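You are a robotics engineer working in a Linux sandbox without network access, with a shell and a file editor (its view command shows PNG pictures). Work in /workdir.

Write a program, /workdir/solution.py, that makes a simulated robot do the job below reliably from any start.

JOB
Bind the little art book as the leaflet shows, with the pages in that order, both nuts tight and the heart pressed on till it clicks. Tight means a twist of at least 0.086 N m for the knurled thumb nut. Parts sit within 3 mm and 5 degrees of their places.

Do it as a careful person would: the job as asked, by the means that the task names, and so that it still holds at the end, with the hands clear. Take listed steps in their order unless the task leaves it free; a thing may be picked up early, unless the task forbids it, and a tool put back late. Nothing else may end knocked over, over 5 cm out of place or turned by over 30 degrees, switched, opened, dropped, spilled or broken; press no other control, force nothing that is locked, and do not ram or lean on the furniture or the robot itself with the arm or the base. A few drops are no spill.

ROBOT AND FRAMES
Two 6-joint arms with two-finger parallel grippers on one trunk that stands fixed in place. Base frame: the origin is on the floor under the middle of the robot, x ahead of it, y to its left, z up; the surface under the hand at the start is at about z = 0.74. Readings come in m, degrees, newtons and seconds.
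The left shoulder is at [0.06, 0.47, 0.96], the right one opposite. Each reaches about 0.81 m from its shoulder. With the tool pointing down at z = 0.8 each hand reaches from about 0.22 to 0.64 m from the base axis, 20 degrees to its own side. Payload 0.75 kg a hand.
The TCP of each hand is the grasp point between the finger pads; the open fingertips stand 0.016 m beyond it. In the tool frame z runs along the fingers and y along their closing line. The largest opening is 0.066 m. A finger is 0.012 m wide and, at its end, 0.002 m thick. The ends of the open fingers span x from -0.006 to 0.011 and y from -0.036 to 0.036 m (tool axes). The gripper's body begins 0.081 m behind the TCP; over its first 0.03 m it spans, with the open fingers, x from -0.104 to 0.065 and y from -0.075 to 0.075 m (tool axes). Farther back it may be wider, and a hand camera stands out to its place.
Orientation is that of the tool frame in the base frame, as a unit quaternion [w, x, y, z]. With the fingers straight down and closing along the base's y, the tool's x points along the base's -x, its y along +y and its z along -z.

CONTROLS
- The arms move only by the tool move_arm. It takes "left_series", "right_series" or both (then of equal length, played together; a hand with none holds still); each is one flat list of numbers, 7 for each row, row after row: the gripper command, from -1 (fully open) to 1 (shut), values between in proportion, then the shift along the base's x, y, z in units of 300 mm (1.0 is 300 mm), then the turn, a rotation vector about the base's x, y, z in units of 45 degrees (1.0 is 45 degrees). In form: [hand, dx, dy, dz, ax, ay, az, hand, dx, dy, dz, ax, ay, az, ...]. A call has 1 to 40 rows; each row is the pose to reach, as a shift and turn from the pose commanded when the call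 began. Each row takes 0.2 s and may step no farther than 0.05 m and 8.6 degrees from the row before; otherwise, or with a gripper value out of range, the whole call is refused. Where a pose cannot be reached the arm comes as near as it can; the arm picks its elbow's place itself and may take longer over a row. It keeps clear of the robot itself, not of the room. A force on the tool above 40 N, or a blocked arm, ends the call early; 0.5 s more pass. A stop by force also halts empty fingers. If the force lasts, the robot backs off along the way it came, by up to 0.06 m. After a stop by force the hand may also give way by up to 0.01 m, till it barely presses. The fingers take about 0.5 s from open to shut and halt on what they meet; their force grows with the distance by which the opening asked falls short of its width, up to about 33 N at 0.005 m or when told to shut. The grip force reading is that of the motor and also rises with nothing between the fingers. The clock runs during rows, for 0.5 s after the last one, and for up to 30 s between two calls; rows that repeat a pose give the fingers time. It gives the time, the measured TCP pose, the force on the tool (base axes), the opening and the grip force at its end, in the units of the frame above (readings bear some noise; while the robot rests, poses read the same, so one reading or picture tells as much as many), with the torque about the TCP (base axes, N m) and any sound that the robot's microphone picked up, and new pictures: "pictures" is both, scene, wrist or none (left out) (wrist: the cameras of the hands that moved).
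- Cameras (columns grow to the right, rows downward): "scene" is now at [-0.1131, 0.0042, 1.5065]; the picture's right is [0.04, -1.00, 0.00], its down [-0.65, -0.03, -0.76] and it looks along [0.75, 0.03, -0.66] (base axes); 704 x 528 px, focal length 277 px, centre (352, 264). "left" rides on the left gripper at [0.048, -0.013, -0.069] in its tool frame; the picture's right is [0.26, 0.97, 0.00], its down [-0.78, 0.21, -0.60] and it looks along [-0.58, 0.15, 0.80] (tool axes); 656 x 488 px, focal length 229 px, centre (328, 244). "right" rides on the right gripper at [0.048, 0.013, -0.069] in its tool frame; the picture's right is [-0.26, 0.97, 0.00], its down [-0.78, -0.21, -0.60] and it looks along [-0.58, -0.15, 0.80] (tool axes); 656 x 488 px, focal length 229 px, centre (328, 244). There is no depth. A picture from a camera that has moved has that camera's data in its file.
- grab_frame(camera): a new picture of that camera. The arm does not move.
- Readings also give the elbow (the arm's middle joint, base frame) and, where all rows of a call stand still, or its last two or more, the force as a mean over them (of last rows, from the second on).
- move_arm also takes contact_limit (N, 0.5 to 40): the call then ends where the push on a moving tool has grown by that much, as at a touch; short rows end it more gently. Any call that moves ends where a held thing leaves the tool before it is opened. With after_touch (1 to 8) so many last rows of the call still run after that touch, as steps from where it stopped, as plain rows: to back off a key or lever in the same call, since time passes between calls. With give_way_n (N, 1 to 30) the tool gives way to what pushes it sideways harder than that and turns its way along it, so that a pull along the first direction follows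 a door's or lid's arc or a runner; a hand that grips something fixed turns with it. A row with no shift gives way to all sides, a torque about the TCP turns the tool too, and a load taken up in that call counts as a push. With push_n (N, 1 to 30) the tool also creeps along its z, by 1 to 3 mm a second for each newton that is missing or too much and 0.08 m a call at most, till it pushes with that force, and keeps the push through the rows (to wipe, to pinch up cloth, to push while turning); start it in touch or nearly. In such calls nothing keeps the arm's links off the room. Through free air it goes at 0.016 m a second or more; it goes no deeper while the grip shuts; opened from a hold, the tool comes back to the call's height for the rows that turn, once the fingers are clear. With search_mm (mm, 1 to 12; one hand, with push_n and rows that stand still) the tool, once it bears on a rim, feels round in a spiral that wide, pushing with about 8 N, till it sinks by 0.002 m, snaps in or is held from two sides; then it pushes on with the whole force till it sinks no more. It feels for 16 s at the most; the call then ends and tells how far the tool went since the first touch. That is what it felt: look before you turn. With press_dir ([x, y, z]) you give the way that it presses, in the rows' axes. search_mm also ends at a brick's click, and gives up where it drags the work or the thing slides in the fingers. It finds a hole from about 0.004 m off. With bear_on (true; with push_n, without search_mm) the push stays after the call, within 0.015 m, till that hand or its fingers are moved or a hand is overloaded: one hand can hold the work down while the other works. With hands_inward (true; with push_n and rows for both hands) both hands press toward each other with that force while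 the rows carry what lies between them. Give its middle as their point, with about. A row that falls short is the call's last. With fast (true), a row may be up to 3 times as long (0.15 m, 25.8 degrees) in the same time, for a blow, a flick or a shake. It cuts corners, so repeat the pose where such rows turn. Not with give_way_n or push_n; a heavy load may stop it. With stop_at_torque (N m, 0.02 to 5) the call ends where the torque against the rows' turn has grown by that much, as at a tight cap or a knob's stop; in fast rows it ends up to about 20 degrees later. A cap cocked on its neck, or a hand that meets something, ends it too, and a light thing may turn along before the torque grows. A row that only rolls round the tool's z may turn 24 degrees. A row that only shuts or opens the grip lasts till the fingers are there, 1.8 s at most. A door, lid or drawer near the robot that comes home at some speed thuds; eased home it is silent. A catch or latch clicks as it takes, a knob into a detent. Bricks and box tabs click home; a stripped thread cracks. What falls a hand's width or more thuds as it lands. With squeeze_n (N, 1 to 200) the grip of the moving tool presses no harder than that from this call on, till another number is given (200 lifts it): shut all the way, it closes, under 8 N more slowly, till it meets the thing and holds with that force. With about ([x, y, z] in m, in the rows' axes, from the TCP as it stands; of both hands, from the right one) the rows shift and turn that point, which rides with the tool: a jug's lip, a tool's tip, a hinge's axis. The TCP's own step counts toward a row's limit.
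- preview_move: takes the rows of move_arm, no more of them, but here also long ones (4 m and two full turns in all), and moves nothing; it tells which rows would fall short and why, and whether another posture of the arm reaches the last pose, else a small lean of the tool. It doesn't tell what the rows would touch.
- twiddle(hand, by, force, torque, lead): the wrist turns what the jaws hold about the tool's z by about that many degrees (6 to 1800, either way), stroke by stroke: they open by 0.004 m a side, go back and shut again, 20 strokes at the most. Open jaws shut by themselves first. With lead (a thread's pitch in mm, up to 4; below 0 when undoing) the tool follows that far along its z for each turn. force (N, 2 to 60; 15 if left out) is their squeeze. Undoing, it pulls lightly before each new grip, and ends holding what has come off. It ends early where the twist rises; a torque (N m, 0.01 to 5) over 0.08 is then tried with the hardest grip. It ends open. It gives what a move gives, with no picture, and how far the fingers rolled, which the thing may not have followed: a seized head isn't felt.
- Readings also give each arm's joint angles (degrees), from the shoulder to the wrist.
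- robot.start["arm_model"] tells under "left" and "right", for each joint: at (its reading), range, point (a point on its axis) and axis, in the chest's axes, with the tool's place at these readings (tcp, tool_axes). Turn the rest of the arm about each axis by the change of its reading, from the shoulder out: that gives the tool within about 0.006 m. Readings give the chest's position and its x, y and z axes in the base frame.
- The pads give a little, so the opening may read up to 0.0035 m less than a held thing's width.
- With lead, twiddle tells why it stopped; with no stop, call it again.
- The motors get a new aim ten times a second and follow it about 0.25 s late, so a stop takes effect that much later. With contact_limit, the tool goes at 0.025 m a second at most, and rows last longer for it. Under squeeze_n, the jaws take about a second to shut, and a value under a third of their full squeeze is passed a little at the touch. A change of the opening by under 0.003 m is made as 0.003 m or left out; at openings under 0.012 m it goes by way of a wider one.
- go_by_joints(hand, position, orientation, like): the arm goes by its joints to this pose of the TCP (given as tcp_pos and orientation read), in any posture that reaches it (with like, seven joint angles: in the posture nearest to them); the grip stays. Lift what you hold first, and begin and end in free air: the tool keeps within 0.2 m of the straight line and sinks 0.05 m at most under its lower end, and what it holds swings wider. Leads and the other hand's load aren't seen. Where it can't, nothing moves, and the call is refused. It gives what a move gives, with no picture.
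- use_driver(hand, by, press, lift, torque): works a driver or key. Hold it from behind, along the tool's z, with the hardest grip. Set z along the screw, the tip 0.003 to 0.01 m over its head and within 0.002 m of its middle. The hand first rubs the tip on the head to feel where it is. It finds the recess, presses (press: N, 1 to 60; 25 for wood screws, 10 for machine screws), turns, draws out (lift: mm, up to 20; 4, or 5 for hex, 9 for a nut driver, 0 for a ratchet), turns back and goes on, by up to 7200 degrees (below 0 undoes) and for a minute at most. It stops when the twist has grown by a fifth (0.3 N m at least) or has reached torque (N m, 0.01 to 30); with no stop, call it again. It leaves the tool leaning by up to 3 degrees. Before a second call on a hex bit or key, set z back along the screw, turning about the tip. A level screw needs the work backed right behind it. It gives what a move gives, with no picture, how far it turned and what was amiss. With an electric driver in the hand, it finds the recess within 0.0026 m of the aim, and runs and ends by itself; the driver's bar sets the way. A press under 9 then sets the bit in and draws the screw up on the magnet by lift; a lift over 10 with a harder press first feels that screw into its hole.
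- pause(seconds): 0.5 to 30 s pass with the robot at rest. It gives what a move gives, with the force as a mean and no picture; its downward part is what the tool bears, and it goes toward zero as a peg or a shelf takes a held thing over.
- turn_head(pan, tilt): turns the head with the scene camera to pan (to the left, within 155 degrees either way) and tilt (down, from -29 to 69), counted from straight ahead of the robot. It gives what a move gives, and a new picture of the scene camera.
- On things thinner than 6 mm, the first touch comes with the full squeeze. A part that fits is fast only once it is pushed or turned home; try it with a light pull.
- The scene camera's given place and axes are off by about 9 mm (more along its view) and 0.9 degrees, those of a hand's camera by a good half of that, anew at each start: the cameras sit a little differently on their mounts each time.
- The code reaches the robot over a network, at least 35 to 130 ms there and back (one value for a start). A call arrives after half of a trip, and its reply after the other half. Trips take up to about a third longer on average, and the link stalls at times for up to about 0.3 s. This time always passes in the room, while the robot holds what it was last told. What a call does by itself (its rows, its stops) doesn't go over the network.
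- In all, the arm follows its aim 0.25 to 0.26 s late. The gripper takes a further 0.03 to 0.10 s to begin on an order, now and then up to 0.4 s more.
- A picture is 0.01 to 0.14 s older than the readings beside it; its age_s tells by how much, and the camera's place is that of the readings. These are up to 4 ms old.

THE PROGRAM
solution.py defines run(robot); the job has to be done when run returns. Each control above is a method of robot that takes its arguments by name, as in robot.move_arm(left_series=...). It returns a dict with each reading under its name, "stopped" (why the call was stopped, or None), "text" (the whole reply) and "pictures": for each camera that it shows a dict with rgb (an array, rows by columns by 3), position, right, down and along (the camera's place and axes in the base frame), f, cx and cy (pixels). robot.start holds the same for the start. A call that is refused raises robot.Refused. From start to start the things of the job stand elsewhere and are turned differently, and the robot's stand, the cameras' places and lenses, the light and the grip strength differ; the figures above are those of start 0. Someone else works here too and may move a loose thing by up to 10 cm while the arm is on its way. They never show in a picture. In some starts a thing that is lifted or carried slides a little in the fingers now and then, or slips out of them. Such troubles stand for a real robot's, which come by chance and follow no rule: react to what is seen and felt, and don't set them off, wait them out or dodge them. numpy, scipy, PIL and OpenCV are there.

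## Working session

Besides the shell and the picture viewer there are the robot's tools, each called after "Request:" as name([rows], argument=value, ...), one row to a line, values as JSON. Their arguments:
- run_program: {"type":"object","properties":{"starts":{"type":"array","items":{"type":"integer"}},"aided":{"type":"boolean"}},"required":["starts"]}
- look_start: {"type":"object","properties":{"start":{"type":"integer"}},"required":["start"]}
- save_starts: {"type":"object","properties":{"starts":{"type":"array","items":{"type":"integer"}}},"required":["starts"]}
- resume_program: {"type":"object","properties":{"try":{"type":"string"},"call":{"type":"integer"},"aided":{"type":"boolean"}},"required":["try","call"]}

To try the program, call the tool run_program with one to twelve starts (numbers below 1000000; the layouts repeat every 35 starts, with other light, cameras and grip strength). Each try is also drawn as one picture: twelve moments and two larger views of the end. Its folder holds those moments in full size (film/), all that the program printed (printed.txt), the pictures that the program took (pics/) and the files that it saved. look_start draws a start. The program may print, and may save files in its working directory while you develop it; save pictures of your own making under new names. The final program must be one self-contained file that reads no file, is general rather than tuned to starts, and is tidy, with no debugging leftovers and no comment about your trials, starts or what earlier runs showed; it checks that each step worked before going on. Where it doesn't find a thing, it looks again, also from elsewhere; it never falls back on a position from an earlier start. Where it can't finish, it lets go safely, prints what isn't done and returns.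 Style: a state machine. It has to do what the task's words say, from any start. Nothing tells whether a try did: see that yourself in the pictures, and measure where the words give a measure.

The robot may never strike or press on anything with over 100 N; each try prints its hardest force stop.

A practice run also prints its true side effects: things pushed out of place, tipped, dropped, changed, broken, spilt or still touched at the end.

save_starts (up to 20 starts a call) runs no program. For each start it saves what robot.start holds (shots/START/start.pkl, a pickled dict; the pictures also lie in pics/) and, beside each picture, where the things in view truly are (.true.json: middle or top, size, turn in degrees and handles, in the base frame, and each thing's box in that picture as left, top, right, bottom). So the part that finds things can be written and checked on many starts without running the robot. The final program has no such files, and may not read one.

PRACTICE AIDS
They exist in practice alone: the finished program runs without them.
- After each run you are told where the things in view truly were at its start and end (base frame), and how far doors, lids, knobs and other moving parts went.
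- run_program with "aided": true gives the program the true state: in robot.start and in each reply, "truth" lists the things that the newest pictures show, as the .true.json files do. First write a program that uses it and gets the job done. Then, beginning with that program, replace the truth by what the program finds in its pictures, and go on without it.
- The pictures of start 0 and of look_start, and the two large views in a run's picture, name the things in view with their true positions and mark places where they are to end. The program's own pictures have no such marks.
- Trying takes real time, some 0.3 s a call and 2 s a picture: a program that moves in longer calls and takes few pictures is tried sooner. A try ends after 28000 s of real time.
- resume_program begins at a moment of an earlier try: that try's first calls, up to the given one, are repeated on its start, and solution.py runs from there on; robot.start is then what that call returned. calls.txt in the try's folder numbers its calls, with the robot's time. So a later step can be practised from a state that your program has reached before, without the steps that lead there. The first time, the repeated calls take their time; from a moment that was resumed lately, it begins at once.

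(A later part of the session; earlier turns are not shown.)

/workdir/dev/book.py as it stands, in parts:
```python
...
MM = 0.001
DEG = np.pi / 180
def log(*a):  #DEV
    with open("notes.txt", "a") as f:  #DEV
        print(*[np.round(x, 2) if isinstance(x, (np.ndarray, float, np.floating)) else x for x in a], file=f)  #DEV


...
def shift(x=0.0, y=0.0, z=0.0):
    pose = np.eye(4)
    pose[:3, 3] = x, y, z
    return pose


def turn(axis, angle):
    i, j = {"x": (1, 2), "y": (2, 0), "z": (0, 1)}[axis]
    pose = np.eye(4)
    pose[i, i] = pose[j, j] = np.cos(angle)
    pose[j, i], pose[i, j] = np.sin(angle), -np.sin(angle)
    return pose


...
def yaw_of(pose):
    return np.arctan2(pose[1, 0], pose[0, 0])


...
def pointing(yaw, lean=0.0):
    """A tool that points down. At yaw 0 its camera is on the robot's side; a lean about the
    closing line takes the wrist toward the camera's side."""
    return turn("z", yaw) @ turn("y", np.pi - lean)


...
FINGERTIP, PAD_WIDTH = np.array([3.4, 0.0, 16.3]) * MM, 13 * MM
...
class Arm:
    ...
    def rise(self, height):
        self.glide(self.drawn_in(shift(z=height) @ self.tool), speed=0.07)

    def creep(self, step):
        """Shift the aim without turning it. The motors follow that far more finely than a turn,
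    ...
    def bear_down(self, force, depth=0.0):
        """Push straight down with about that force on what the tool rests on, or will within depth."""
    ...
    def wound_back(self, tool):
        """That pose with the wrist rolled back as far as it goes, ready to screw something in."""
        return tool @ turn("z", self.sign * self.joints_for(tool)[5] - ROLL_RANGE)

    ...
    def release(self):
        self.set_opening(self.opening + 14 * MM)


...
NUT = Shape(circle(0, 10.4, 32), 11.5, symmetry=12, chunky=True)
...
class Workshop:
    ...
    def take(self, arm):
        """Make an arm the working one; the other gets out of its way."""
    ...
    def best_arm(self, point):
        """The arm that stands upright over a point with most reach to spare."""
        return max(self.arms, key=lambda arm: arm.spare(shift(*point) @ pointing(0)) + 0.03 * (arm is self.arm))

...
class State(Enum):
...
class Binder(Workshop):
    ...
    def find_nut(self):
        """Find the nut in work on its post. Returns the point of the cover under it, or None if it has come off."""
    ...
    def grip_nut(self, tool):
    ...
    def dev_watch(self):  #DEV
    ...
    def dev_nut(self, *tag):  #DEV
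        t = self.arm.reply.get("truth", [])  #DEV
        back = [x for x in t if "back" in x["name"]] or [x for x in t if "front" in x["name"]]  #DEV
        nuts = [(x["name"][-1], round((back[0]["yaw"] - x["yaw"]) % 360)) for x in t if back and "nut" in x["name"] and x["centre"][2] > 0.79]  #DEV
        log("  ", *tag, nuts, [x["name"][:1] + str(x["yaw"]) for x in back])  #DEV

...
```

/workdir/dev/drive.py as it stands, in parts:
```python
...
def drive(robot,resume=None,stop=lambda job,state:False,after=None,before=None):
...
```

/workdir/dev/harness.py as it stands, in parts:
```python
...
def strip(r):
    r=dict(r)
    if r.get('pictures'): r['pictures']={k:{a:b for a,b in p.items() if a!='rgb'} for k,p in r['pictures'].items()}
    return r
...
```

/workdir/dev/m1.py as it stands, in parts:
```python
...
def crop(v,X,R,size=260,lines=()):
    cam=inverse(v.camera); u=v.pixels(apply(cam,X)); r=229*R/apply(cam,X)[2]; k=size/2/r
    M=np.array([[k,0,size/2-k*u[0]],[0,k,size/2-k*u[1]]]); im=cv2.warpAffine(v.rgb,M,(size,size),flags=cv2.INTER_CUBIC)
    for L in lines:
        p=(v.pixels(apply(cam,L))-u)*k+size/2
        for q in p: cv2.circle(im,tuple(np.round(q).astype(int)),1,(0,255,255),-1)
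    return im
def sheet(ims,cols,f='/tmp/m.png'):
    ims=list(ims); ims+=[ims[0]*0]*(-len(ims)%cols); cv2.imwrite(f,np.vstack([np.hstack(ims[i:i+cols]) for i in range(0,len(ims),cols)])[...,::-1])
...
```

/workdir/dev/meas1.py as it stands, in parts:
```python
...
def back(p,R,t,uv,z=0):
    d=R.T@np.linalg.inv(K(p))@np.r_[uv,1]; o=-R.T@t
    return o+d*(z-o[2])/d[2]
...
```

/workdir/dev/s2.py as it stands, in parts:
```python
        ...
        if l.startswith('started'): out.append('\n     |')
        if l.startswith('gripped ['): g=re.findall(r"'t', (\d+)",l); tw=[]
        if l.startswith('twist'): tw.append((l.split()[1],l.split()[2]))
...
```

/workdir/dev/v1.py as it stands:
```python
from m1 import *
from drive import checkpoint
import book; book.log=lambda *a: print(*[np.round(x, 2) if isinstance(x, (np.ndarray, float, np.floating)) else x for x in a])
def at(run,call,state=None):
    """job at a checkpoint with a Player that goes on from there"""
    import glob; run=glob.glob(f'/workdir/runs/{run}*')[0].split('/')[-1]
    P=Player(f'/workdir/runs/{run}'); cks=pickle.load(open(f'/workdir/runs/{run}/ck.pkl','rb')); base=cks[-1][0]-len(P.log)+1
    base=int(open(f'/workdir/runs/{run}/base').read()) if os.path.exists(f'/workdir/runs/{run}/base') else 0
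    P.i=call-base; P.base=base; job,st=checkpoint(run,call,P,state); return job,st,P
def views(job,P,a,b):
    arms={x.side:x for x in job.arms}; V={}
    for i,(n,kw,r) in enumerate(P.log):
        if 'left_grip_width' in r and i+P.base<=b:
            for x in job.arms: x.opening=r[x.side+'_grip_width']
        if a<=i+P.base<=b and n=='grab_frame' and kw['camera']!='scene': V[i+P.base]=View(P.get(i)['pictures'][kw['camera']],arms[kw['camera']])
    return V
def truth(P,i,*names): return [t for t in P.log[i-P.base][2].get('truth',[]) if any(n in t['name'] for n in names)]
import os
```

View /tmp/m.png

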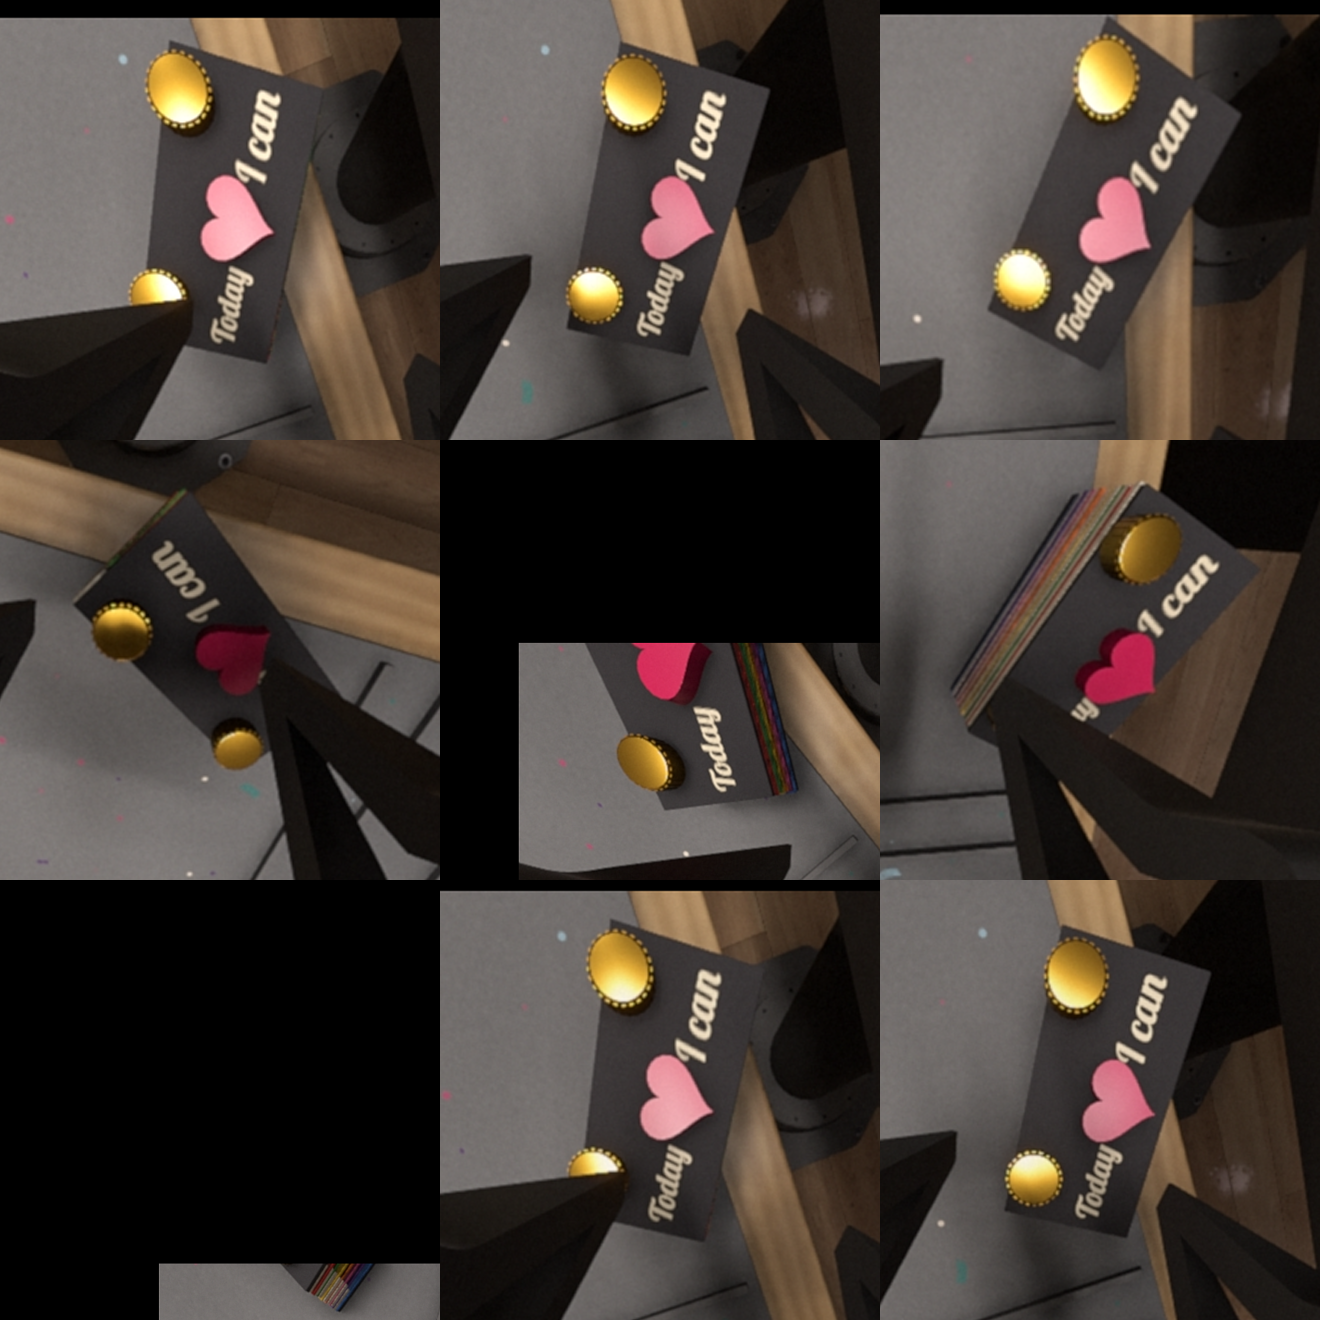

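```bash
cd /workdir/dev; cat > x1.py <<'E'
from v1 import *
job,st,P=at('048_start43',170)
V=views(job,P,170,220); print(V.keys())
ims=[crop(v,job.back.middle+[0,0,0.02],0.12,400) for v in list(V.values())[:9]]
sheet(ims,3)
for i in range(183,193):
    n,kw,r=P.log[i]; print(i,n,r.get('t'),r.get('left_tcp_pos'),r.get('left_grip_width'),r.get('left_force'),r.get('stopped'),[(t['name'],t['centre'],t.get('yaw')) for t in r.get('truth',[]) if 'blue' in t['name'] or 'back' in t['name']])
E
python3 x1.py
```

```text
dict_keys([171, 173, 194, 197, 199, 202, 205, 208, 211, 214, 217, 219])
183 move_arm 336.7 [0.3414, 0.0878, 0.8202] 0.0571 [0.3, -0.8, 1.9] None [('back cover', [0.348, 0.108, 0.777], -90.0)]
184 move_arm 338.7 [0.3401, 0.0829, 0.8362] 0.0571 [0.3, -1.3, 1.1] None [('back cover', [0.348, 0.108, 0.777], -90.0)]
185 move_arm 339.5 [0.34, 0.0856, 0.8302] 0.0571 [0.0, -1.7, 1.1] None [('back cover', [0.348, 0.108, 0.777], -90.0)]
186 move_arm 340.3 [0.3411, 0.086, 0.8253] 0.0571 [0.3, -0.6, 1.0] None [('back cover', [0.348, 0.108, 0.777], -90.0)]
187 move_arm 341.1 [0.3415, 0.0855, 0.8228] 0.0571 [-0.9, -0.6, 1.7] None [('back cover', [0.348, 0.108, 0.777], -90.0)]
188 move_arm 341.9 [0.3417, 0.0876, 0.8197] 0.0526 [0.6, -0.2, 1.2] None [('back cover', [0.346, 0.108, 0.777], -90.0)]
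189 move_arm 342.3 [0.3424, 0.0881, 0.8194] 0.044 [-0.6, 0.6, 1.9] stopped in row 1 (left hand): the held thing left the tool; the commanded pose is now the measured one [('back cover', [0.342, 0.108, 0.777], -90.0)]
190 go_by_joints 343.1 [0.3426, 0.089, 0.8198] 0.0238 [-1.1, 1.1, -1.4] None [('back cover', [0.334, 0.109, 0.777], -90.0)]
191 move_arm 344.3 [0.342, 0.089, 0.82] 0.0378 [-0.6, 1.3, 0.3] None [('back cover', [0.333, 0.109, 0.777], -90.0)]
192 move_arm 345.7 [0.3412, 0.0898, 0.8514] 0.0378 [-0.6, 0.6, -2.2] None [('back cover', [0.333, 0.109, 0.777], -90.0)]
```

View /tmp/m.png

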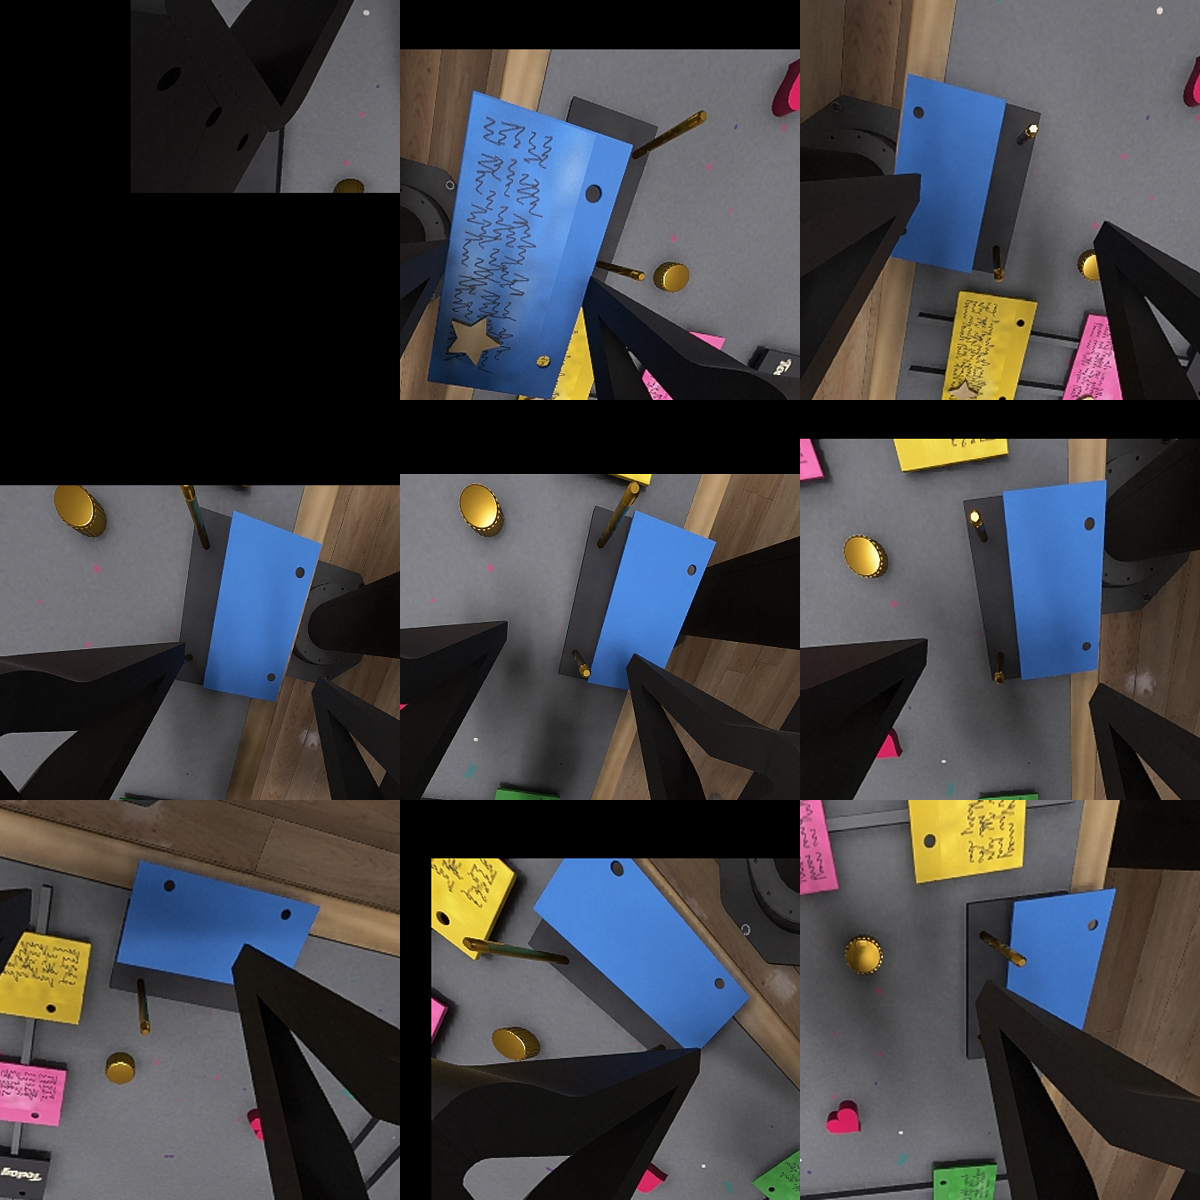

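```bash
cd /workdir; ls -d runs/03[5-9]_* runs/04* | wc -l; for d in runs/03[5-9]_* runs/04*; do awk -v d=$d '/^PLAN/{p=$2" "$3} /SETBACK/{ if ($0 ~ /left the tool|stayed behind|does not show/ && !(d ~ /048_start41/)) print d, p, $2, substr($0,index($0,"Setback(")+9,75)}' $d/notes.txt; done
```

```text
66
runs/036_start1 nut left SCREW the nut does not show in the hand') 
runs/036_start1 nut left SCREW the nut does not show in the hand') 
runs/036_start1 nut left SET_DOWN a move was cut short: stopped in row 20 (left hand): the held thing left th
runs/036_start11 spacer right THREAD a move was cut short: stopped in row 7 (right hand): the held thing left th
runs/036_start15 nut left SCREW a move was cut short: stopped in row 21 (left hand): the held thing left th
runs/038_start0 spacer left THREAD the spacer does not show in the hand') 
runs/038_start0 spacer left THREAD the spacer does not show in the hand') 
runs/038_start0 spacer left THREAD the spacer does not show in the hand') 
runs/038_start16 nut left SCREW the nut does not show in the hand') 
runs/038_start16 nut left SCREW the nut does not show in the hand') 
runs/038_start16 nut left SCREW the nut does not show in the hand') 
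runs/038_start9 nut left SCREW the nut does not show in the hand') 
runs/038_start9 nut left SCREW the nut does not show in the hand') 
runs/038_start9 nut left SCREW the nut does not show in the hand') 
runs/040_start0 nut left TIGHTEN a move was cut short: stopped in row 4 (left hand): the held thing left the
runs/040_start0 nut left TIGHTEN a move was cut short: stopped in row 4 (left hand): the held thing left the
runs/040_start10 nut left TIGHTEN a move was cut short: stopped in row 10 (left hand): the held thing left th
runs/040_start10 nut left TIGHTEN a move was cut short: stopped in row 3 (left hand): the held thing left the
runs/040_start10 nut left TIGHTEN a move was cut short: stopped in row 3 (left hand): the held thing left the
runs/040_start10 nut left TIGHTEN a move was cut short: stopped in row 4 (left hand): the held thing left the
runs/040_start11 nut right TIGHTEN a move was cut short: stopped in row 4 (left hand): the held thing left the
runs/040_start11 nut right TIGHTEN a move was cut short: stopped in row 4 (left hand): the held thing left the
runs/040_start15 nut left PICK a move was cut short: stopped in row 4 (left hand): the held thing left the
runs/040_start15 nut left PICK a move was cut short: stopped in row 4 (left hand): the held thing left the
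runs/040_start15 nut left TIGHTEN a move was cut short: stopped in row 10 (left hand): the held thing left th
runs/040_start15 nut left TIGHTEN a move was cut short: stopped in row 10 (left hand): the held thing left th
runs/040_start15 nut left TIGHTEN a move was cut short: stopped in row 4 (left hand): the held thing left the
runs/040_start15 nut left TIGHTEN a move was cut short: stopped in row 4 (left hand): the held thing left the
runs/040_start16 nut left TIGHTEN a move was cut short: stopped in row 9 (left hand): the held thing left the
runs/040_start16 nut left TIGHTEN a move was cut short: stopped in row 4 (left hand): the held thing left the
runs/040_start16 nut left TIGHTEN a move was cut short: stopped in row 4 (left hand): the held thing left the
runs/040_start16 nut left TIGHTEN a move was cut short: stopped in row 4 (left hand): the held thing left the
runs/040_start17 nut left TIGHTEN a move was cut short: stopped in row 10 (left hand): the held thing left th
runs/040_start17 nut left TIGHTEN a move was cut short: stopped in row 4 (left hand): the held thing left the
runs/040_start17 nut left TIGHTEN a move was cut short: stopped in row 4 (left hand): the held thing left the
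runs/040_start19 nut left TIGHTEN a move was cut short: stopped in row 4 (left hand): the held thing left the
runs/040_start19 nut left TIGHTEN a move was cut short: stopped in row 4 (left hand): the held thing left the
runs/040_start3 yellow page THREAD a move was cut short: stopped in row 9 (right hand): the held thing left th
runs/040_start7 nut left TIGHTEN a move was cut short: stopped in row 1 (left hand): the held thing left the
runs/040_start7 nut left TIGHTEN a move was cut short: stopped in row 4 (left hand): the held thing left the
runs/040_start9 nut left TIGHTEN a move was cut short: stopped in row 4 (left hand): the held thing left the
runs/040_start9 nut left TIGHTEN a move was cut short: stopped in row 4 (left hand): the held thing left the
runs/046_start3 nut left SCREW a move was cut short: stopped in row 13 (left hand): the held thing left th
runs/048_start43 blue page THREAD a move was cut short: stopped in row 1 (left hand): the held thing left the
runs/048_start54 front cover THREAD a move was cut short: stopped in row 12 (left hand): the held thing left th
```

```bash
cd /workdir; cat src/f_plan.py src/d_room.py
```

```text
# ---------------------------------------------------------------------------------------------
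# Planning
# ---------------------------------------------------------------------------------------------

RAKE_GAP = 6 * MM


@dataclass(eq=False)
class Hold:
    """A way to take a part: the tool's pose in the part's frame, the width between the pads, the
    opening before they close, and how far the fingertips overlap what they take. Only some holds
    are fit for the assembly itself. One without a width is a rake: the fingers stand behind the part."""
    tool: np.ndarray
    width: float
    opening: float
    depth: float
    cost: float
    assembles: bool = False


def pads_at(point, below, yaw, lean):
    """The tool with its pads round a point, reaching so far below it (mm, degrees)."""
    tool, lean = pointing(yaw * DEG, lean * DEG), lean * DEG
    beyond = (below * MM - PAD_WIDTH / 2 * abs(np.sin(lean))) / np.cos(lean)
    return shift(*np.multiply(point, MM) - tool[:3, :3] @ (FINGERTIP - [0, 0, beyond])) @ tool


def heart_grasp(yaw):
    """The point between the pads (mm) and their distance, where one of them is on a lobe of the
    heart, or on both, and the other on what lies opposite."""
    outline, (along, closing) = HEART.outlines[0], turn("z", yaw * DEG)[:2, :2].T
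    bulge = outline @ closing * np.sign(closing[1] + 0.01)
    offset = np.mean(outline[bulge > bulge.max() - 0.2 * MM] @ along)
    span = outline[abs(outline @ along - offset) < PAD_WIDTH / 2] @ closing
    return np.r_[offset * along + (span.min() + span.max()) / 2 * closing, 0] / MM, np.ptp(span)


@functools.lru_cache
def holds(shape):
    """All the holds for lifting a shape. A slight lean away from the camera gives it the best view."""
    half, width, around = shape.thickness / 2 / MM, shape.size[1], range(0, 360, 15)
    depths = [(2 * half - short, extra) for short, extra in ((2.5, 0), (4.5, 1), (6, 2.5))]
    if shape is BACK_COVER:
        return [Hold(pads_at((x, 0, 36), 12, yaw, lean), 4.5 * MM, 30 * MM, 4 * MM, abs(lean + 5) / 20, True)
                for x in (-36, 36) for yaw in around for lean in range(-45, 46, 15)]
    if shape is NUT:
        upright = [Hold(shift(z=FINGERTIP[2] - 8.5 * MM) @ pointing(yaw * DEG), 22 * MM, 34 * MM, 8.5 * MM, 0, True)
                   for yaw in around]
        return upright + [Hold(pads_at((0, 0, 0), depth, yaw, lean), 22 * MM, 34 * MM, depth * MM, abs(lean) / 20 + extra)
                          for yaw in around for lean in range(-60, 61, 10) for depth, extra in depths]
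    if shape is HEART:
        return [Hold(pads_at(centre, depth, yaw, lean), width, width + 12 * MM, depth * MM,
                     abs(lean) / 20 + extra + (abs(yaw) != 90), abs(yaw) == 90 and abs(lean) <= 15 and not extra)
                for yaw in range(-135, 181, 45) for centre, width in [heart_grasp(yaw)]
                for lean in range(-65, 66, 5) for depth, extra in depths]
    return [Hold(pads_at((0, shape.middle[1] / MM, -half), half + reach, yaw, lean), width, min(width + 10 * MM, FULL_OPENING),
                 shape.thickness + reach * MM, abs(lean - best) / 20 + extra, lean <= 10)
            for yaw in (0, 180) for lean in range(-45, 46, 5) for reach, best, extra in ((2, -20, 0), (0.7, 0, 3))]


@functools.lru_cache
def drags(shape, way):
    """The holds for dragging a board in one direction of its y axis. Spread fingers keep it straight.
    Shut ones at the middle of its edge, or a pinch on its stud, can lean any way and so reach farther."""
    edge, result = shape.middle[1] - way * shape.size[1] / 2, []
    slanted = [(yaw, lean) for yaw in range(0, 360, 15) for lean in range(25, 51, 5)]
    rakes = [(yaw, lean, FULL_OPENING) for yaw in (90, -90) for lean in range(-45, 46, 5)]
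    for (yaw, lean, opening), reach in itertools.product(rakes + [(*slant, 0.0) for slant in slanted], (1.5, 0)):
        tool = pads_at((0, 0, -shape.thickness / MM), reach, yaw, lean)
        points = apply(tool, hand_points(opening, 60))
        x, y, _ = max(points[points[:, 2] < 0], key=lambda point: way * point[1])
        result.append(Hold(shift(0 if opening else -x, edge - y - way * RAKE_GAP) @ tool, 0.0, opening,
                           shape.thickness + reach * MM, abs(lean) / 30 + 2 * (not opening) + 2 * (not reach)))
    for yaw, lean in slanted if shape is FRONT_COVER else ():
        tool = shift(*STUD[:2], -1 * MM) @ pointing(yaw * DEG, lean * DEG) @ shift(*-FINGERTIP - [PAD_WIDTH / 2, 0, 0])
        result.append(Hold(tool, 4 * MM, 18 * MM, STUD[2] + 1 * MM, lean / 30 + 0.5))
    return result


class Way(Enum):
    """How a move ends: in the book, set down somewhere, or dragged there."""
    BIND = auto()
    SET_DOWN = auto()
    DRAG = auto()


@dataclass
class Move:
    part: Part
    arm: Arm
    hold: Hold
    target: np.ndarray
    way: Way
    cost: float


def strain(arm, hold, pose, relief, fine=False):
    """What it costs an arm to hold a part so at that pose; infinite where it has no reach or no room.
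    A nearly stretched arm is too coarse for fine work."""
    tool = pose @ hold.tool
    spare = arm.spare(tool) - 24 * MM * fine
    if spare < 6 * MM or arm.spare(shift(z=45 * MM) @ tool) < 0:
        return np.inf
    if relief.clearance(apply(tool, hand_points(hold.opening))) < -1 * MM or not keeps_off_stand(arm, tool, hold.opening):
        return np.inf
    return max(0.0, 1 - spare / (50 * MM)) ** 2


class Planner:
    """Finds the arm, the hold and, if need be, the stop by which a part gets to one of its places."""

    def __init__(self, shop, part, without=()):
        self.shop, self.part, self.relief = shop, part, shop.relief(without=[part, *without])
        self.grips = [(arm, hold) for arm in shop.arms for hold in holds(part.shape)]
        self.starts = self.usable(self.grips, part.pose, shop.relief() if part.shape is BACK_COVER else self.relief)

    def usable(self, grips, pose, relief, fine=False):
        """The grips that work at a pose with their costs, the best first."""
        rated = [(hold.cost + strain(arm, hold, pose, relief, fine), arm, hold) for arm, hold in grips]
        return sorted((entry for entry in rated if entry[0] < np.inf), key=lambda entry: entry[0])

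    def best(self, targets, way=Way.BIND):
        """The best move to one of the targets with one of the grips that work at the start."""
        best = None
        if way is Way.SET_DOWN and self.part.shape in (NUT, HEART):
            targets = [self.askew(target) for target in targets]
        for cost, arm, hold in self.starts:
            if best and best.cost < cost:
                break
            for target in targets if hold.assembles or way is not Way.BIND else ():
                roll = abs(wrap(yaw_of(target) - yaw_of(self.part.pose)))
                total = cost + strain(arm, hold, target, self.relief, way is Way.BIND) + 0.1 * roll
                if total < (best.cost if best else np.inf):
                    best = Move(self.part, arm, hold, target, way, total)
        return best

    def askew(self, stop):
        """A small part keeps the tilt that it has, comes down on its rim and falls flat when let go."""
        pose = stop @ inverse(levelled(self.part.pose)) @ self.part.pose
        return shift(z=self.part.lowest(stop) - self.part.lowest(pose)) @ pose

    def direct(self, places):
        """The move straight into the book. A small part that may lie askew is first laid flat somewhere."""
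        return self.best(places) if self.part.shape not in (NUT, HEART) or self.shop.on_bare_mat(self.part) else None

    def stops(self, near):
        """Free places to lie on the rails or on the mat, those near a pose first."""
        shop, shape = self.shop, self.part.shape
        thin, half = shape in BOARDS, WORK_AREA / 2
        xs, ys = (np.arange(0.035 - end, end - 0.034, step) for end, step in zip(half, (0.01, 0.02)))
        spots = [(x, y, RAIL_TOP - MAT_TOP, 0.0) for x in shop.tracks for y in ys if thin]
        spots += [(x, y, 0.0, 0.3) for x in xs for y in ys]
        spots.sort(key=lambda spot: spot[3] + distance(shop.mat @ shift(*spot[:3]), near))
        margins = [[x, y, 0] for x in (-15 * MM, 15 * MM) for y in (-15 * MM, 15 * MM)]
        footprint = np.concatenate([self.part.underside() + margin for margin in margins])
        own = 0 if thin else (yaw_of(self.part.pose) - yaw_of(shop.mat)) / DEG
        for x, y, z, _ in spots:
            for yaw in range(0, 360, 360 if shape is NUT else 180 if z else 90 if thin else 45):
                pose = shop.mat @ level(x, y, z + shape.thickness, (own + yaw) * DEG) @ shift(*-shape.middle)
                if self.relief.clearance(apply(pose, footprint)) > -0.5 * MM and not shop.in_the_way(self.part, pose, shop.site):
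                    yield pose

    def final_relief(self):
        relief = Relief(self.relief)
        relief.add(apply(self.shop.site @ shift(z=POST_HEIGHT), self.shop.back.corners()), 25 * MM)
        return relief

    def handy(self, pose, fine):
        """Whether the part could still be taken at a pose once the book has grown."""
        return any(strain(arm, hold, pose, self.final_relief) < np.inf for arm, hold in self.grips if hold.assembles >= fine)

    def awkward(self):
        """Whether the part had better be moved before the book is built."""
        part, shop = self.part, self.shop
        return shop.in_the_way(part, part.pose, shop.site) or not (shop.on_bare_mat(part) and self.handy(part.pose, False))

    def aside(self, spots):
        """The move that gets the part out of the book's way, and away from some other spots."""
        stops = (stop for stop in self.stops(self.part.pose)
                 if all(distance(stop, spot) > 0.09 for spot in spots) and self.handy(stop, True))
        moves = filter(None, (self.best([stop], Way.SET_DOWN) for stop in stops)) if self.starts else ()
        return min(itertools.islice(moves, 20), key=lambda move: move.cost, default=None)

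    def ends(self, places):
        """The grips that work at one of a part's places."""
        return list(dict.fromkeys((arm, hold) for place in places
                                  for _, arm, hold in self.usable(self.grips, place, self.relief, True) if hold.assembles))

    def by_stop(self, places):
        """The first of two moves that get the part to one of its places."""
        ends, moves = self.ends(places), []
        takers = {arm for _, arm, _ in self.starts}, {arm for arm, _ in ends}
        for stop in self.stops(places[0]) if all(takers) else ():
            if not all(any(distance(stop, shift(*arm.shoulder)) < 0.7 for arm in arms) for arms in takers):
                continue
            onward = self.usable(ends, stop, self.relief)
            move = onward and self.best([stop], Way.SET_DOWN)
            if move:
                move.cost += onward[0][0] + 0.02 * len(moves)
                moves.append(move)
                if len(moves) == 12:
                    break
        return min(moves, key=lambda move: move.cost, default=None)

    def by_drag(self, places):
        """Drag a board toward where a hand can grip it, if possible the hand that binds it."""
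        part, ends, moves = self.part, self.ends(places), []
        large = self.shop.relief(without=[part, *self.shop.nuts, self.shop.heart])
        for way in (1, -1) if part.shape in BOARDS else ():
            stops = [shift(*way * length * levelled(part.pose)[:3, 1]) @ part.pose for length in np.arange(10, 180, 10) * MM]
            stops = list(itertools.takewhile(lambda stop: large.clearance(apply(stop, part.underside())) > -3.5 * MM, stops))
            goals = [(cost + 2 * ((arm, hold) not in ends) + k / 15, k + 1) for k, stop in enumerate(stops)
                     for cost, arm, hold in self.usable(ends if self.starts else self.grips, stop, self.relief)]
            if not goals:
                continue
            onward, count = min(goals)
            grips = [(arm, hold) for arm in self.shop.arms for hold in drags(part.shape, way)]
            for cost, arm, hold in self.usable(grips, part.pose, self.relief):
                for k, stop in enumerate(stops[:count if hold.opening else min(count, 5)]):
                    if strain(arm, hold, stop, self.relief) == np.inf:
                        break
                    moves.append(Move(part, arm, hold, stop, Way.DRAG, cost + onward + 2 * np.sqrt(count - k - 1)))
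        return min(moves, key=lambda move: move.cost, default=None)

    def by_clearing(self, places):
        """Move a small part away that stands in the way of this one, or of the stop that it needs."""
        small = [part for part in self.shop.loose if part.shape in (NUT, HEART) and part is not self.part]
        unhindered = Planner(self.shop, self.part, without=small)
        move = unhindered.direct(places) or unhindered.by_stop(places) or unhindered.by_drag(places)
        if not (move and small):
            return None
        spots = [pose @ shift(*self.part.shape.middle) for pose in (self.part.pose, move.target)]
        nearest = min(small, key=lambda part: min(distance(part.pose, spot) for spot in spots))
        return Planner(self.shop, nearest).aside(spots)


def choose_site(shop):
    """Where to build the book: on bare mat, with its spine to the rear like the pages', where the
    parts get most easily and a hand can stand upright over both posts."""
    small, half = [*shop.nuts, shop.heart], WORK_AREA / 2
    bare = shop.relief(without=[shop.back, *small])
    planners = [Planner(shop, part, [shop.back, *small]) for part in (*shop.pages, *shop.spacers, shop.front)]
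    footprint = np.concatenate([shop.back.underside() + [x, 0, 1.5 * MM] for x in (-8 * MM, 8 * MM)])
    sites = [shop.mat @ shift(x, y, BACK_COVER.thickness) @ shift(*-BACK_COVER.middle)
             for x in np.arange(-half[0], half[0], 0.012) for y in np.arange(0.035 - half[1], half[1] - 0.035, 0.015)]

    def cost(site):
        if bare.clearance(apply(site, footprint)) < 0:
            return np.inf
        spare = max(min(arm.spare(shift(*tip) @ pointing(0)) for tip in apply(site @ shift(z=POST_HEIGHT), POSTS))
                    for arm in shop.arms)
        if spare < 33 * MM:
            return np.inf
        moves = [planner.best([site @ shift(z=7 * MM) @ turn("z", yaw)
                               for yaw in np.arange(planner.part.shape.symmetry) * np.pi]) for planner in planners]
        return (sum(min(move.cost, 3) if move else 3 for move in moves) + 4 * max(0, 1 - spare / (100 * MM))
                + sum(2 * shop.in_the_way(part, part.pose, site) for part in small) + 2 * (site is not shop.back.pose))

    if abs(wrap(yaw_of(shop.back.pose) - yaw_of(shop.mat))) < 25 * DEG and all(Planner(shop, part).starts for part in small):
        sites.append(shop.back.pose)
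    return min(sites, key=cost)
# ---------------------------------------------------------------------------------------------
# Room to move
# ---------------------------------------------------------------------------------------------

STAND_FRONT, STAND_TOP = 0.168, 0.83
BODY = np.array([[x, y, z] for z in (-75, -110, -160, -220) for x in np.linspace(-110, 70, 16)
                 for y in np.linspace(-80, 80, 15) if z == -75 or abs(y) == 80 or x in (-110, 70)]) * MM


@functools.lru_cache
def hand_points(opening, fineness=8):
    lines = [np.linspace(a, b, fineness) for piece in FINGER_PIECES for a, b in itertools.combinations(piece, 2)]
    finger = np.concatenate(lines) * MM + [0, opening / 2, 0]
    return np.concatenate([finger, finger * [1, -1, 1], BODY])


def keeps_off_stand(arm, tool, opening):
    """The robot will not bring a hand, as it reckons it, close to its own stand."""
    if tool[0, 3] > 0.4:
        return True
    x, _, z = apply(arm.chain(arm.joints_for(tool))[-1], hand_points(opening)).T
    return not np.any((x < STAND_FRONT + 15 * MM) & (z < STAND_TOP + 15 * MM))


class Relief:
    """The heights of what is on the table, as a grid."""

    cell, low = 1.5 * MM, np.array([0.0, -0.7])

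    def __init__(self, other=None):
        self.heights = np.full((700, 1100), TABLE_TOP, np.float32) if other is None else other.heights.copy()

    def cells(self, points):
        return np.clip(np.round((points[..., :2] - self.low) / self.cell), 0, [699, 1099]).astype(np.int32)

    def add(self, corners, margin, z=None):
        """Enter a convex body with a margin round it; it is as high as its highest corner."""
        hull = cv2.convexHull(self.cells(np.asarray(corners))[:, ::-1].copy())
        mask = cv2.fillConvexPoly(np.zeros(self.heights.shape, np.uint8), hull, 1)
        cv2.polylines(mask, [hull], True, 1, max(1, round(2 * margin / self.cell)))
        np.maximum(self.heights, np.max(corners, axis=0)[2] if z is None else z, out=self.heights, where=mask > 0)

    def clearance(self, points):
        rows, columns = self.cells(points).T
        return (points[:, 2] - self.heights[rows, columns]).min()
```

```bash
cd /workdir; grep "^@" runs/048_start42/notes.txt | tail -42 | tr '\n' ';'; cat > solution.py <<'E'
import sys; sys.path.insert(0,'/workdir/dev')
from drive import *
def take_nut(job,nut):
    job.part=nut; arm=job.take(job.best_arm(nut.middle)); foot=job.find_nut()
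    tool = arm.wound_back(shift(*foot) @ shift(z=FINGERTIP[2] + 1.5 * MM) @ pointing(0))
    job.dev_watch()
    roll = (yaw_of(tool) - yaw_of(job.back.pose) - 110 * DEG) % np.pi
    job.grip_nut(tool @ turn("z", roll) @ shift(-FINGERTIP[0]))
    return arm
def turns(job,n,deg,tag):
    arm=job.arm
    for _ in range(n):
        arm.roll(deg*DEG,5*DEG); job.dev_nut(tag,round(arm.joints[5]/DEG,1),round(arm.twist,3),round(arm.opening*1000,1))
def exp(job,state):
    nuts=[p for p in job.seats if p.shape is NUT]
    for k,nut in enumerate(nuts):
        log('NUT',k)
        arm=take_nut(job,nut)
        arm.bear_down(26,1.5*MM); arm.bear_down(26)
        for rep in range(3):
            turns(job,12,2,'fwd'); turns(job,14,-1.5,'back')
        turns(job,14,2,'fwd')
        arm.release(); job.dev_nut('released')
        for f in 18,12,6,0:
            arm.bear_down(f); job.dev_nut('bear',f,arm.tool[:3,3]*1000,arm.force)
        for _ in range(10):
            arm.creep([0,0,0.8*MM]); job.dev_nut('creep',arm.tool[:3,3]*1000,arm.force)
        arm.rise(30*MM); job.dev_nut('risen')
    for k,nut in enumerate(nuts[::-1]):
        log('HELD UNLOAD NUT',1-k)
        arm=take_nut(job,nut)
        arm.bear_down(26,1.5*MM); arm.bear_down(26)
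        turns(job,8,3,'fwd')
        for f in 12,0:
            arm.bear_down(f); job.dev_nut('bear',f,arm.tool[:3,3]*1000,arm.force)
        for _ in range(5):
            arm.creep([0,0,0.8*MM]); job.dev_nut('creep',arm.tool[:3,3]*1000,arm.force)
        turns(job,3,2,'fwd')
        arm.release(); job.dev_nut('released')
        arm.rise(30*MM); job.dev_nut('risen')
        job.robot.pause(seconds=10); arm.rise(5*MM); job.dev_nut('later')
    return State.DONE
def run(robot): drive(robot,resume=('048_start42',1534),before=exp)
E
```

```text
@ 1236 TIGHTEN 1832;@ 1256 PLAN 1880;@ 1256 TIGHTEN 1880;@ 1276 PLAN 1932;@ 1276 TIGHTEN 1932;@ 1297 PLAN 1986;@ 1297 TIGHTEN 1986;@ 1318 PLAN 2039;@ 1318 TIGHTEN 2039;@ 1339 PLAN 2072;@ 1339 TIGHTEN 2072;@ 1397 PLAN 2257;@ 1397 TIGHTEN 2257;@ 1434 PLAN 2325;@ 1434 TIGHTEN 2325;@ 1469 PLAN 2389;@ 1469 TIGHTEN 2389;@ 1499 PLAN 2437;@ 1499 TIGHTEN 2437;@ 1534 PLAN 2498;@ 1534 TIGHTEN 2498;@ 1570 PLAN 2566;@ 1570 TIGHTEN 2566;@ 1605 PLAN 2631;@ 1605 TIGHTEN 2631;@ 1635 PLAN 2691;@ 1635 TIGHTEN 2691;@ 1670 PLAN 2759;@ 1670 TIGHTEN 2759;@ 1706 PLAN 2832;@ 1706 TIGHTEN 2832;@ 1741 PLAN 2896;@ 1741 TIGHTEN 2896;@ 1776 LOCATE 2954;@ 1781 PLAN 2957;@ 1781 LOOK 2957;@ 1786 PICK 2961;@ 1797 PRESS 2967;@ 1814 CHECK 3006;@ 1820 PLAN 3012;@ 1820 FINISH 3012;@ 1821 DONE 3013;
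```

Request:
resume_program(try="048_start42", call=1534, aided=true)

```text
start 42: the program ran to its end; ended at 2676 s after 360 calls; force stops 0; side effects: none; picture: runs/049_start42/film.png
truly, at the start (base frame, m): back cover middle [0.375, 0.269, 0.777], turned -82.0 degrees; painted page middle [0.388, 0.425, 0.756], turned -90.0 degrees; spacer strip middle [0.237, -0.066, 0.755], turned -92.0 degrees; painted page middle [0.292, 0.572, 0.756], turned -94.0 degrees; spacer strip middle [0.283, -0.068, 0.755], turned -92.0 degrees; painted page middle [0.379, 0.075, 0.756], turned -90.0 degrees; spacer strip middle [0.329, -0.069, 0.755], turned -92.0 degrees; painted page middle [0.492, 0.567, 0.756], turned -94.0 degrees; spacer strip middle [0.375, -0.07, 0.755], turned -92.0 degrees; painted page middle [0.279, 0.078, 0.756], turned -90.0 degrees; spacer strip middle [0.421, -0.071, 0.755], turned -92.0 degrees; painted page middle [0.288, 0.428, 0.756], turned -94.0 degrees; spacer strip middle [0.467, -0.072, 0.755], turned -92.0 degrees; painted page middle [0.392, 0.57, 0.756], turned -90.0 degrees; spacer strip middle [0.513, -0.074, 0.755], turned -92.0 degrees; front cover middle [0.479, 0.072, 0.757], turned -92.0 degrees
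truly, at the end (base frame, m): back cover middle [0.367, 0.293, 0.777], turned -102.0 degrees; painted page middle [0.367, 0.293, 0.755], turned -102.0 degrees; painted page middle [0.367, 0.293, 0.762], turned -102.0 degrees; painted page middle [0.367, 0.293, 0.768], turned -102.0 degrees; painted page middle [0.367, 0.293, 0.774], turned -101.0 degrees; painted page middle [0.367, 0.293, 0.781], turned -102.0 degrees; painted page middle [0.367, 0.293, 0.787], turned -101.0 degrees; painted page middle [0.367, 0.293, 0.794], turned -101.0 degrees; front cover middle [0.368, 0.294, 0.801], turned -102.0 degrees; knurled thumb nut middle [0.38, 0.254, 0.807], turned -93.0 degrees; knurled thumb nut middle [0.394, 0.324, 0.805], turned -109.0 degrees; resin heart middle [0.351, 0.164, 0.751], turned 43.0 degrees; binding board middle [0.383, 0.25, 0.746], turned -92.0 degrees; art book leaflet middle [0.729, 0.153, 0.873], turned -92.0 degrees
```

```bash
cd /workdir; python3 - <<'E'
import re
out=[];last=None
for l in open('runs/049_start42/notes.txt'):
    s=l.strip()
    if s.startswith(('home','book','nut ')): continue
    w=s.split()
    ang='/'.join(re.findall(r"'t', (\d+)",s))
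    if w[0] in('fwd','back'):
        if w[0]!=last: print(); print(w[0],w[1],end=': ')
        print(f"{float(w[2]):.2f}@{ang}",end=' ')
    else:
        if last in('fwd','back'): print()
        print(re.sub(r"\[\('t'.*",'',s),ang)
    last=w[0]
E
```

```text
NUT 0 
gripped  349/4

fwd 47.5: 0.17@349/5 0.20@349/7 0.21@349/9 0.31@349/10 0.32@349/11 0.39@350/11 0.34@350/11 0.36@349/10 0.32@349/10 0.33@349/10 0.30@349/10 0.35@349/10 
back 25.8: -0.01@349/10 -0.05@349/9 -0.08@349/9 -0.06@349/8 -0.05@350/8 -0.04@350/7 -0.09@350/6 -0.09@349/6 -0.10@349/5 -0.12@349/3 -0.06@349/2 -0.09@349/0 -0.09@349/359 -0.10@349/357 
fwd 44.5: 0.17@349/358 0.14@349/0 0.19@349/2 0.19@349/4 0.23@349/6 0.20@349/8 0.24@349/10 0.28@349/10 0.31@349/11 0.30@350/11 0.31@350/11 0.35@350/11 
back 22.4: -0.04@349/10 -0.07@350/10 -0.04@350/9 -0.08@350/8 -0.05@349/7 -0.08@349/6 -0.09@349/5 -0.10@349/4 -0.11@349/4 -0.10@349/3 -0.11@349/2 -0.12@349/1 -0.08@349/0 -0.12@349/359 
fwd 41.4: 0.14@349/359 0.23@349/1 0.23@349/3 0.16@349/5 0.22@349/7 0.22@349/9 0.27@349/11 0.30@350/11 0.30@350/11 0.28@350/11 0.31@349/10 0.25@349/10 
back 19.3: -0.01@349/10 -0.07@349/9 -0.04@350/8 -0.04@350/7 -0.04@350/6 -0.09@349/4 -0.10@349/3 -0.12@349/2 -0.12@349/1 -0.14@349/1 -0.08@349/0 -0.07@349/0 -0.11@349/359 -0.12@349/358 
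fwd 38.5: 0.18@349/359 0.21@349/1 0.24@349/3 0.22@349/5 0.22@349/7 0.24@349/9 0.34@350/11 0.33@350/11 0.29@349/10 0.29@349/10 0.26@349/10 0.25@349/10 0.27@349/10 0.13@349/10 
released  349/10
bear 18 [396.92 322.56 815.68] [ 1.   0.3 17. ]  349/10
bear 12 [396.9  322.6  815.77] [ 0.7  0.1 12.6]  349/10
bear 6 [397.03 322.59 815.88] [ 0.8 -0.5  8.8]  349/10
bear 0 [397.03 322.52 816.  ] [ 0.5 -1.   3.8]  349/10
creep [397.14 322.44 815.99] [ 0.7 -0.8  1.1]  349/10
creep [397.14 322.44 816.09] [ 1.6 -1.7  0.8]  349/10
creep [397.14 322.44 816.09] [ 1.6 -1.4 -0.7]  349/10
creep [396.53 322.66 816.2 ] [ 1.8 -1.7 -1.8]  349/1
creep [396.4  322.81 817.21] [ 1.8 -2.  -1.4]  351/346
creep [395.59 323.14 817.31] [ 0.5 -0.8 -1. ]  351/346
creep [395.81 323.14 818.11] [ 1.5 -1.1 -1.9]  351/346
creep [395.79 322.93 818.51] [ 1.5 -0.6 -1.7]  351/346
creep [395.67 322.91 818.92] [ 1.8 -1.6 -1.6]  351/346
creep [395.56 323.26 819.52] [ 0.3 -0.4 -2.7]  351/346
risen  351/346
NUT 1 
gripped  351/346

fwd 57.8: 0.28@352/346 0.34@352/346 0.40@352/346 0.38@351/345 0.35@351/346 0.34@351/346 0.34@352/346 0.32@352/346 0.32@352/346 0.32@351/345 0.28@351/345 0.30@351/346 
back 35.8: 0.01@351/346 -0.07@350/346 -0.09@349/346 -0.06@347/345 -0.06@346/345 -0.11@344/345 -0.04@343/345 -0.09@342/346 -0.14@341/346 -0.06@339/346 -0.18@338/346 -0.09@336/346 -0.15@335/346 -0.09@333/346 
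fwd 53.9: 0.17@334/346 0.20@335/346 0.22@337/346 0.20@339/346 0.21@341/346 0.19@343/346 0.22@345/346 0.21@346/345 0.18@348/345 0.20@350/345 0.29@351/346 0.34@351/346 
back 32.9: -0.02@351/346 -0.06@350/346 -0.06@348/346 -0.11@348/346 -0.09@345/346 -0.10@344/346 -0.07@342/345 -0.12@342/345 -0.15@340/345 -0.13@338/345 -0.10@337/346 -0.15@336/346 -0.11@335/346 -0.16@333/346 
fwd 50.9: 0.18@334/346 0.25@336/346 0.20@338/346 0.22@340/346 0.20@340/345 0.21@342/345 0.21@344/345 0.20@346/346 0.18@349/346 0.19@351/346 0.33@352/346 0.28@352/346 
back 29.9: -0.01@352/346 -0.04@350/346 -0.08@349/346 -0.07@347/346 -0.09@346/346 -0.09@345/346 -0.07@343/346 -0.11@342/346 -0.16@340/346 -0.16@339/346 -0.16@337/346 -0.12@336/346 -0.19@334/345 -0.19@333/345 
fwd 47.6: 0.16@334/345 0.23@335/346 0.23@337/346 0.23@339/346 0.21@341/346 0.18@343/346 0.20@345/346 0.21@347/346 0.18@349/346 0.16@351/346 0.30@352/346 0.30@351/345 0.33@351/346 0.25@351/346 
released  351/346
bear 18 [395.07 253.54 816.44] [ 1.2  0.1 16.5]  351/346
bear 12 [394.73 253.63 816.95] [-0.6  0.2 12.5]  352/346
bear 6 [394.84 253.63 817.33] [-0.3 -0.6  9.3]  351/346
bear 0 [395.12 253.56 817.16] [-0.2 -0.4  3. ]  351/346
creep [395.11 253.56 817.16] [0.  0.9 0.5]  351/346
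creep [395.1  253.66 817.24] [ 0.  -0.6 -0.2]  351/346
creep [394.66 253.92 817.34] [ 0.5  0.8 -0.8]  351/346
creep [394.55 254.   817.43] [ 1.1 -0.6 -1.3]  351/346
creep [394.14 254.16 817.74] [ 1.4 -0.6 -1.3]  352/345
creep [393.5  254.69 817.83] [ 1.3  0.7 -2.7]  351/346
creep [393.6  254.6  818.13] [ 1.4 -0.1 -2. ]  351/346
creep [393.58 254.67 819.12] [ 0.7 -1.2 -1.8]  351/346
creep [393.15 254.82 820.04] [ 1.6 -1.5 -2. ]  351/346
creep [393.04 254.79 821.12] [ 1.6 -1.  -1.9]  351/346
risen  351/346
HELD UNLOAD NUT 1 
gripped  351/346

fwd 53.1: 0.31@352/347 0.36@352/347 0.42@352/347 0.32@351/346 0.35@351/346 0.29@351/346 0.30@352/347 0.29@352/347 
bear 12 [392.8  248.88 816.18] [ 0.8  0.  13.2]  352/347
bear 0 [392.8  248.97 816.27] [ 0.1 -0.2  1.3]  352/347
creep [392.8  248.88 816.27] [0.5 0.3 0.4]  352/347
creep [392.71 248.87 816.37] [ 1.4 -0.4 -0.9]  352/347
creep [392.59 248.95 816.38] [ 0.7 -0.9 -1.3]  352/347
creep [392.39 248.93 816.86] [ 0.4 -1.2 -1.1]  352/347
creep [392.17 249.11 816.95] [ 1.8 -1.1 -1.8]  352/347

fwd 30.1: 0.04@351/346 0.10@352/347 0.05@352/347 
released  352/345
risen  352/345
later  352/345
HELD UNLOAD NUT 0 
gripped  352/345

fwd 35.5: 0.18@352/348 0.18@352/350 0.25@351/353 0.20@351/356 0.21@351/359 0.23@351/2 0.19@351/5 0.24@351/8 
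bear 12 [400.   320.7  815.47] [ 0.9 -0.9 12.5]  351/8
bear 0 [399.92 320.7  815.68] [-0.1 -0.2  0.3]  351/8
creep [399.4  320.72 815.9 ] [ 0.4 -0.5 -1.1]  351/8
creep [399.54 320.44 815.91] [ 0.4  0.  -2.4]  352/8
creep [399.54 320.44 815.91] [ 0.  -0.9 -2.9]  352/8
creep [399.12 320.6  815.9 ] [ 1.1  0.1 -3.6]  352/8
creep [398.82 320.87 815.91] [ 1.1 -0.9 -3.8]  352/8

fwd 12.3: 0.14@352/9 0.02@351/8 0.07@351/8 
released  351/5
risen  351/7
later  351/7
```

```bash
cd /workdir; cat > dev/x3.py <<'E'
import glob,re,sys,numpy as np
import matplotlib; matplotlib.use('Agg'); import matplotlib.pyplot as plt
fig,ax=plt.subplots(2,1,figsize=(14,10))
for d in sorted(glob.glob('/workdir/runs/04[68]_start*')):
    nuts=[]; 
    for l in open(d+'/notes.txt'):
        s=l.strip()
        if s.startswith('started'): nuts.append([]); 
        if s.startswith('gripped ['): stroke=[]; nuts[-1].append(stroke) if nuts else None
        if s.startswith('twist') and nuts:
            w=s.split(); a=[int(x) for x in re.findall(r"'t', (\d+)",s)]
            stroke.append((int(w[1]),float(w[2]),a))
    for k,strokes in enumerate(nuts[:2]):
        st=[s for s in strokes if s]
        if not st: continue
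        s=st[0]
        if not all(len(x[2])==len(s[0][2]) and x[2] for x in s): continue
        A=np.unwrap(np.array([x[2] for x in s]),period=360,axis=0); j=np.argmax(np.ptp(A,axis=0)); A=A[:,j]
        # the stop: last angle of later strokes
        fin=[t[-1][2][j] for t in st[1:3] if len(t[-1][2])==len(s[0][2])]
        if not fin: continue
        rest=(fin[-1]-A[-1]+20)%360-20
        ax[k].plot(A-A[-1]-rest,[x[1] for x in s],'.-',lw=.5)
for a in ax: a.grid(); a.set_xlim(-450,20)
plt.savefig('/tmp/m.png',dpi=80)
E
python3 dev/x3.py
```

```text
Traceback (most recent call last):
  File "/workdir/dev/x3.py", line 2, in <module>
    import matplotlib; matplotlib.use('Agg'); import matplotlib.pyplot as plt
    ^^^^^^^^^^^^^^^^^
ModuleNotFoundError: No module named 'matplotlib'
```

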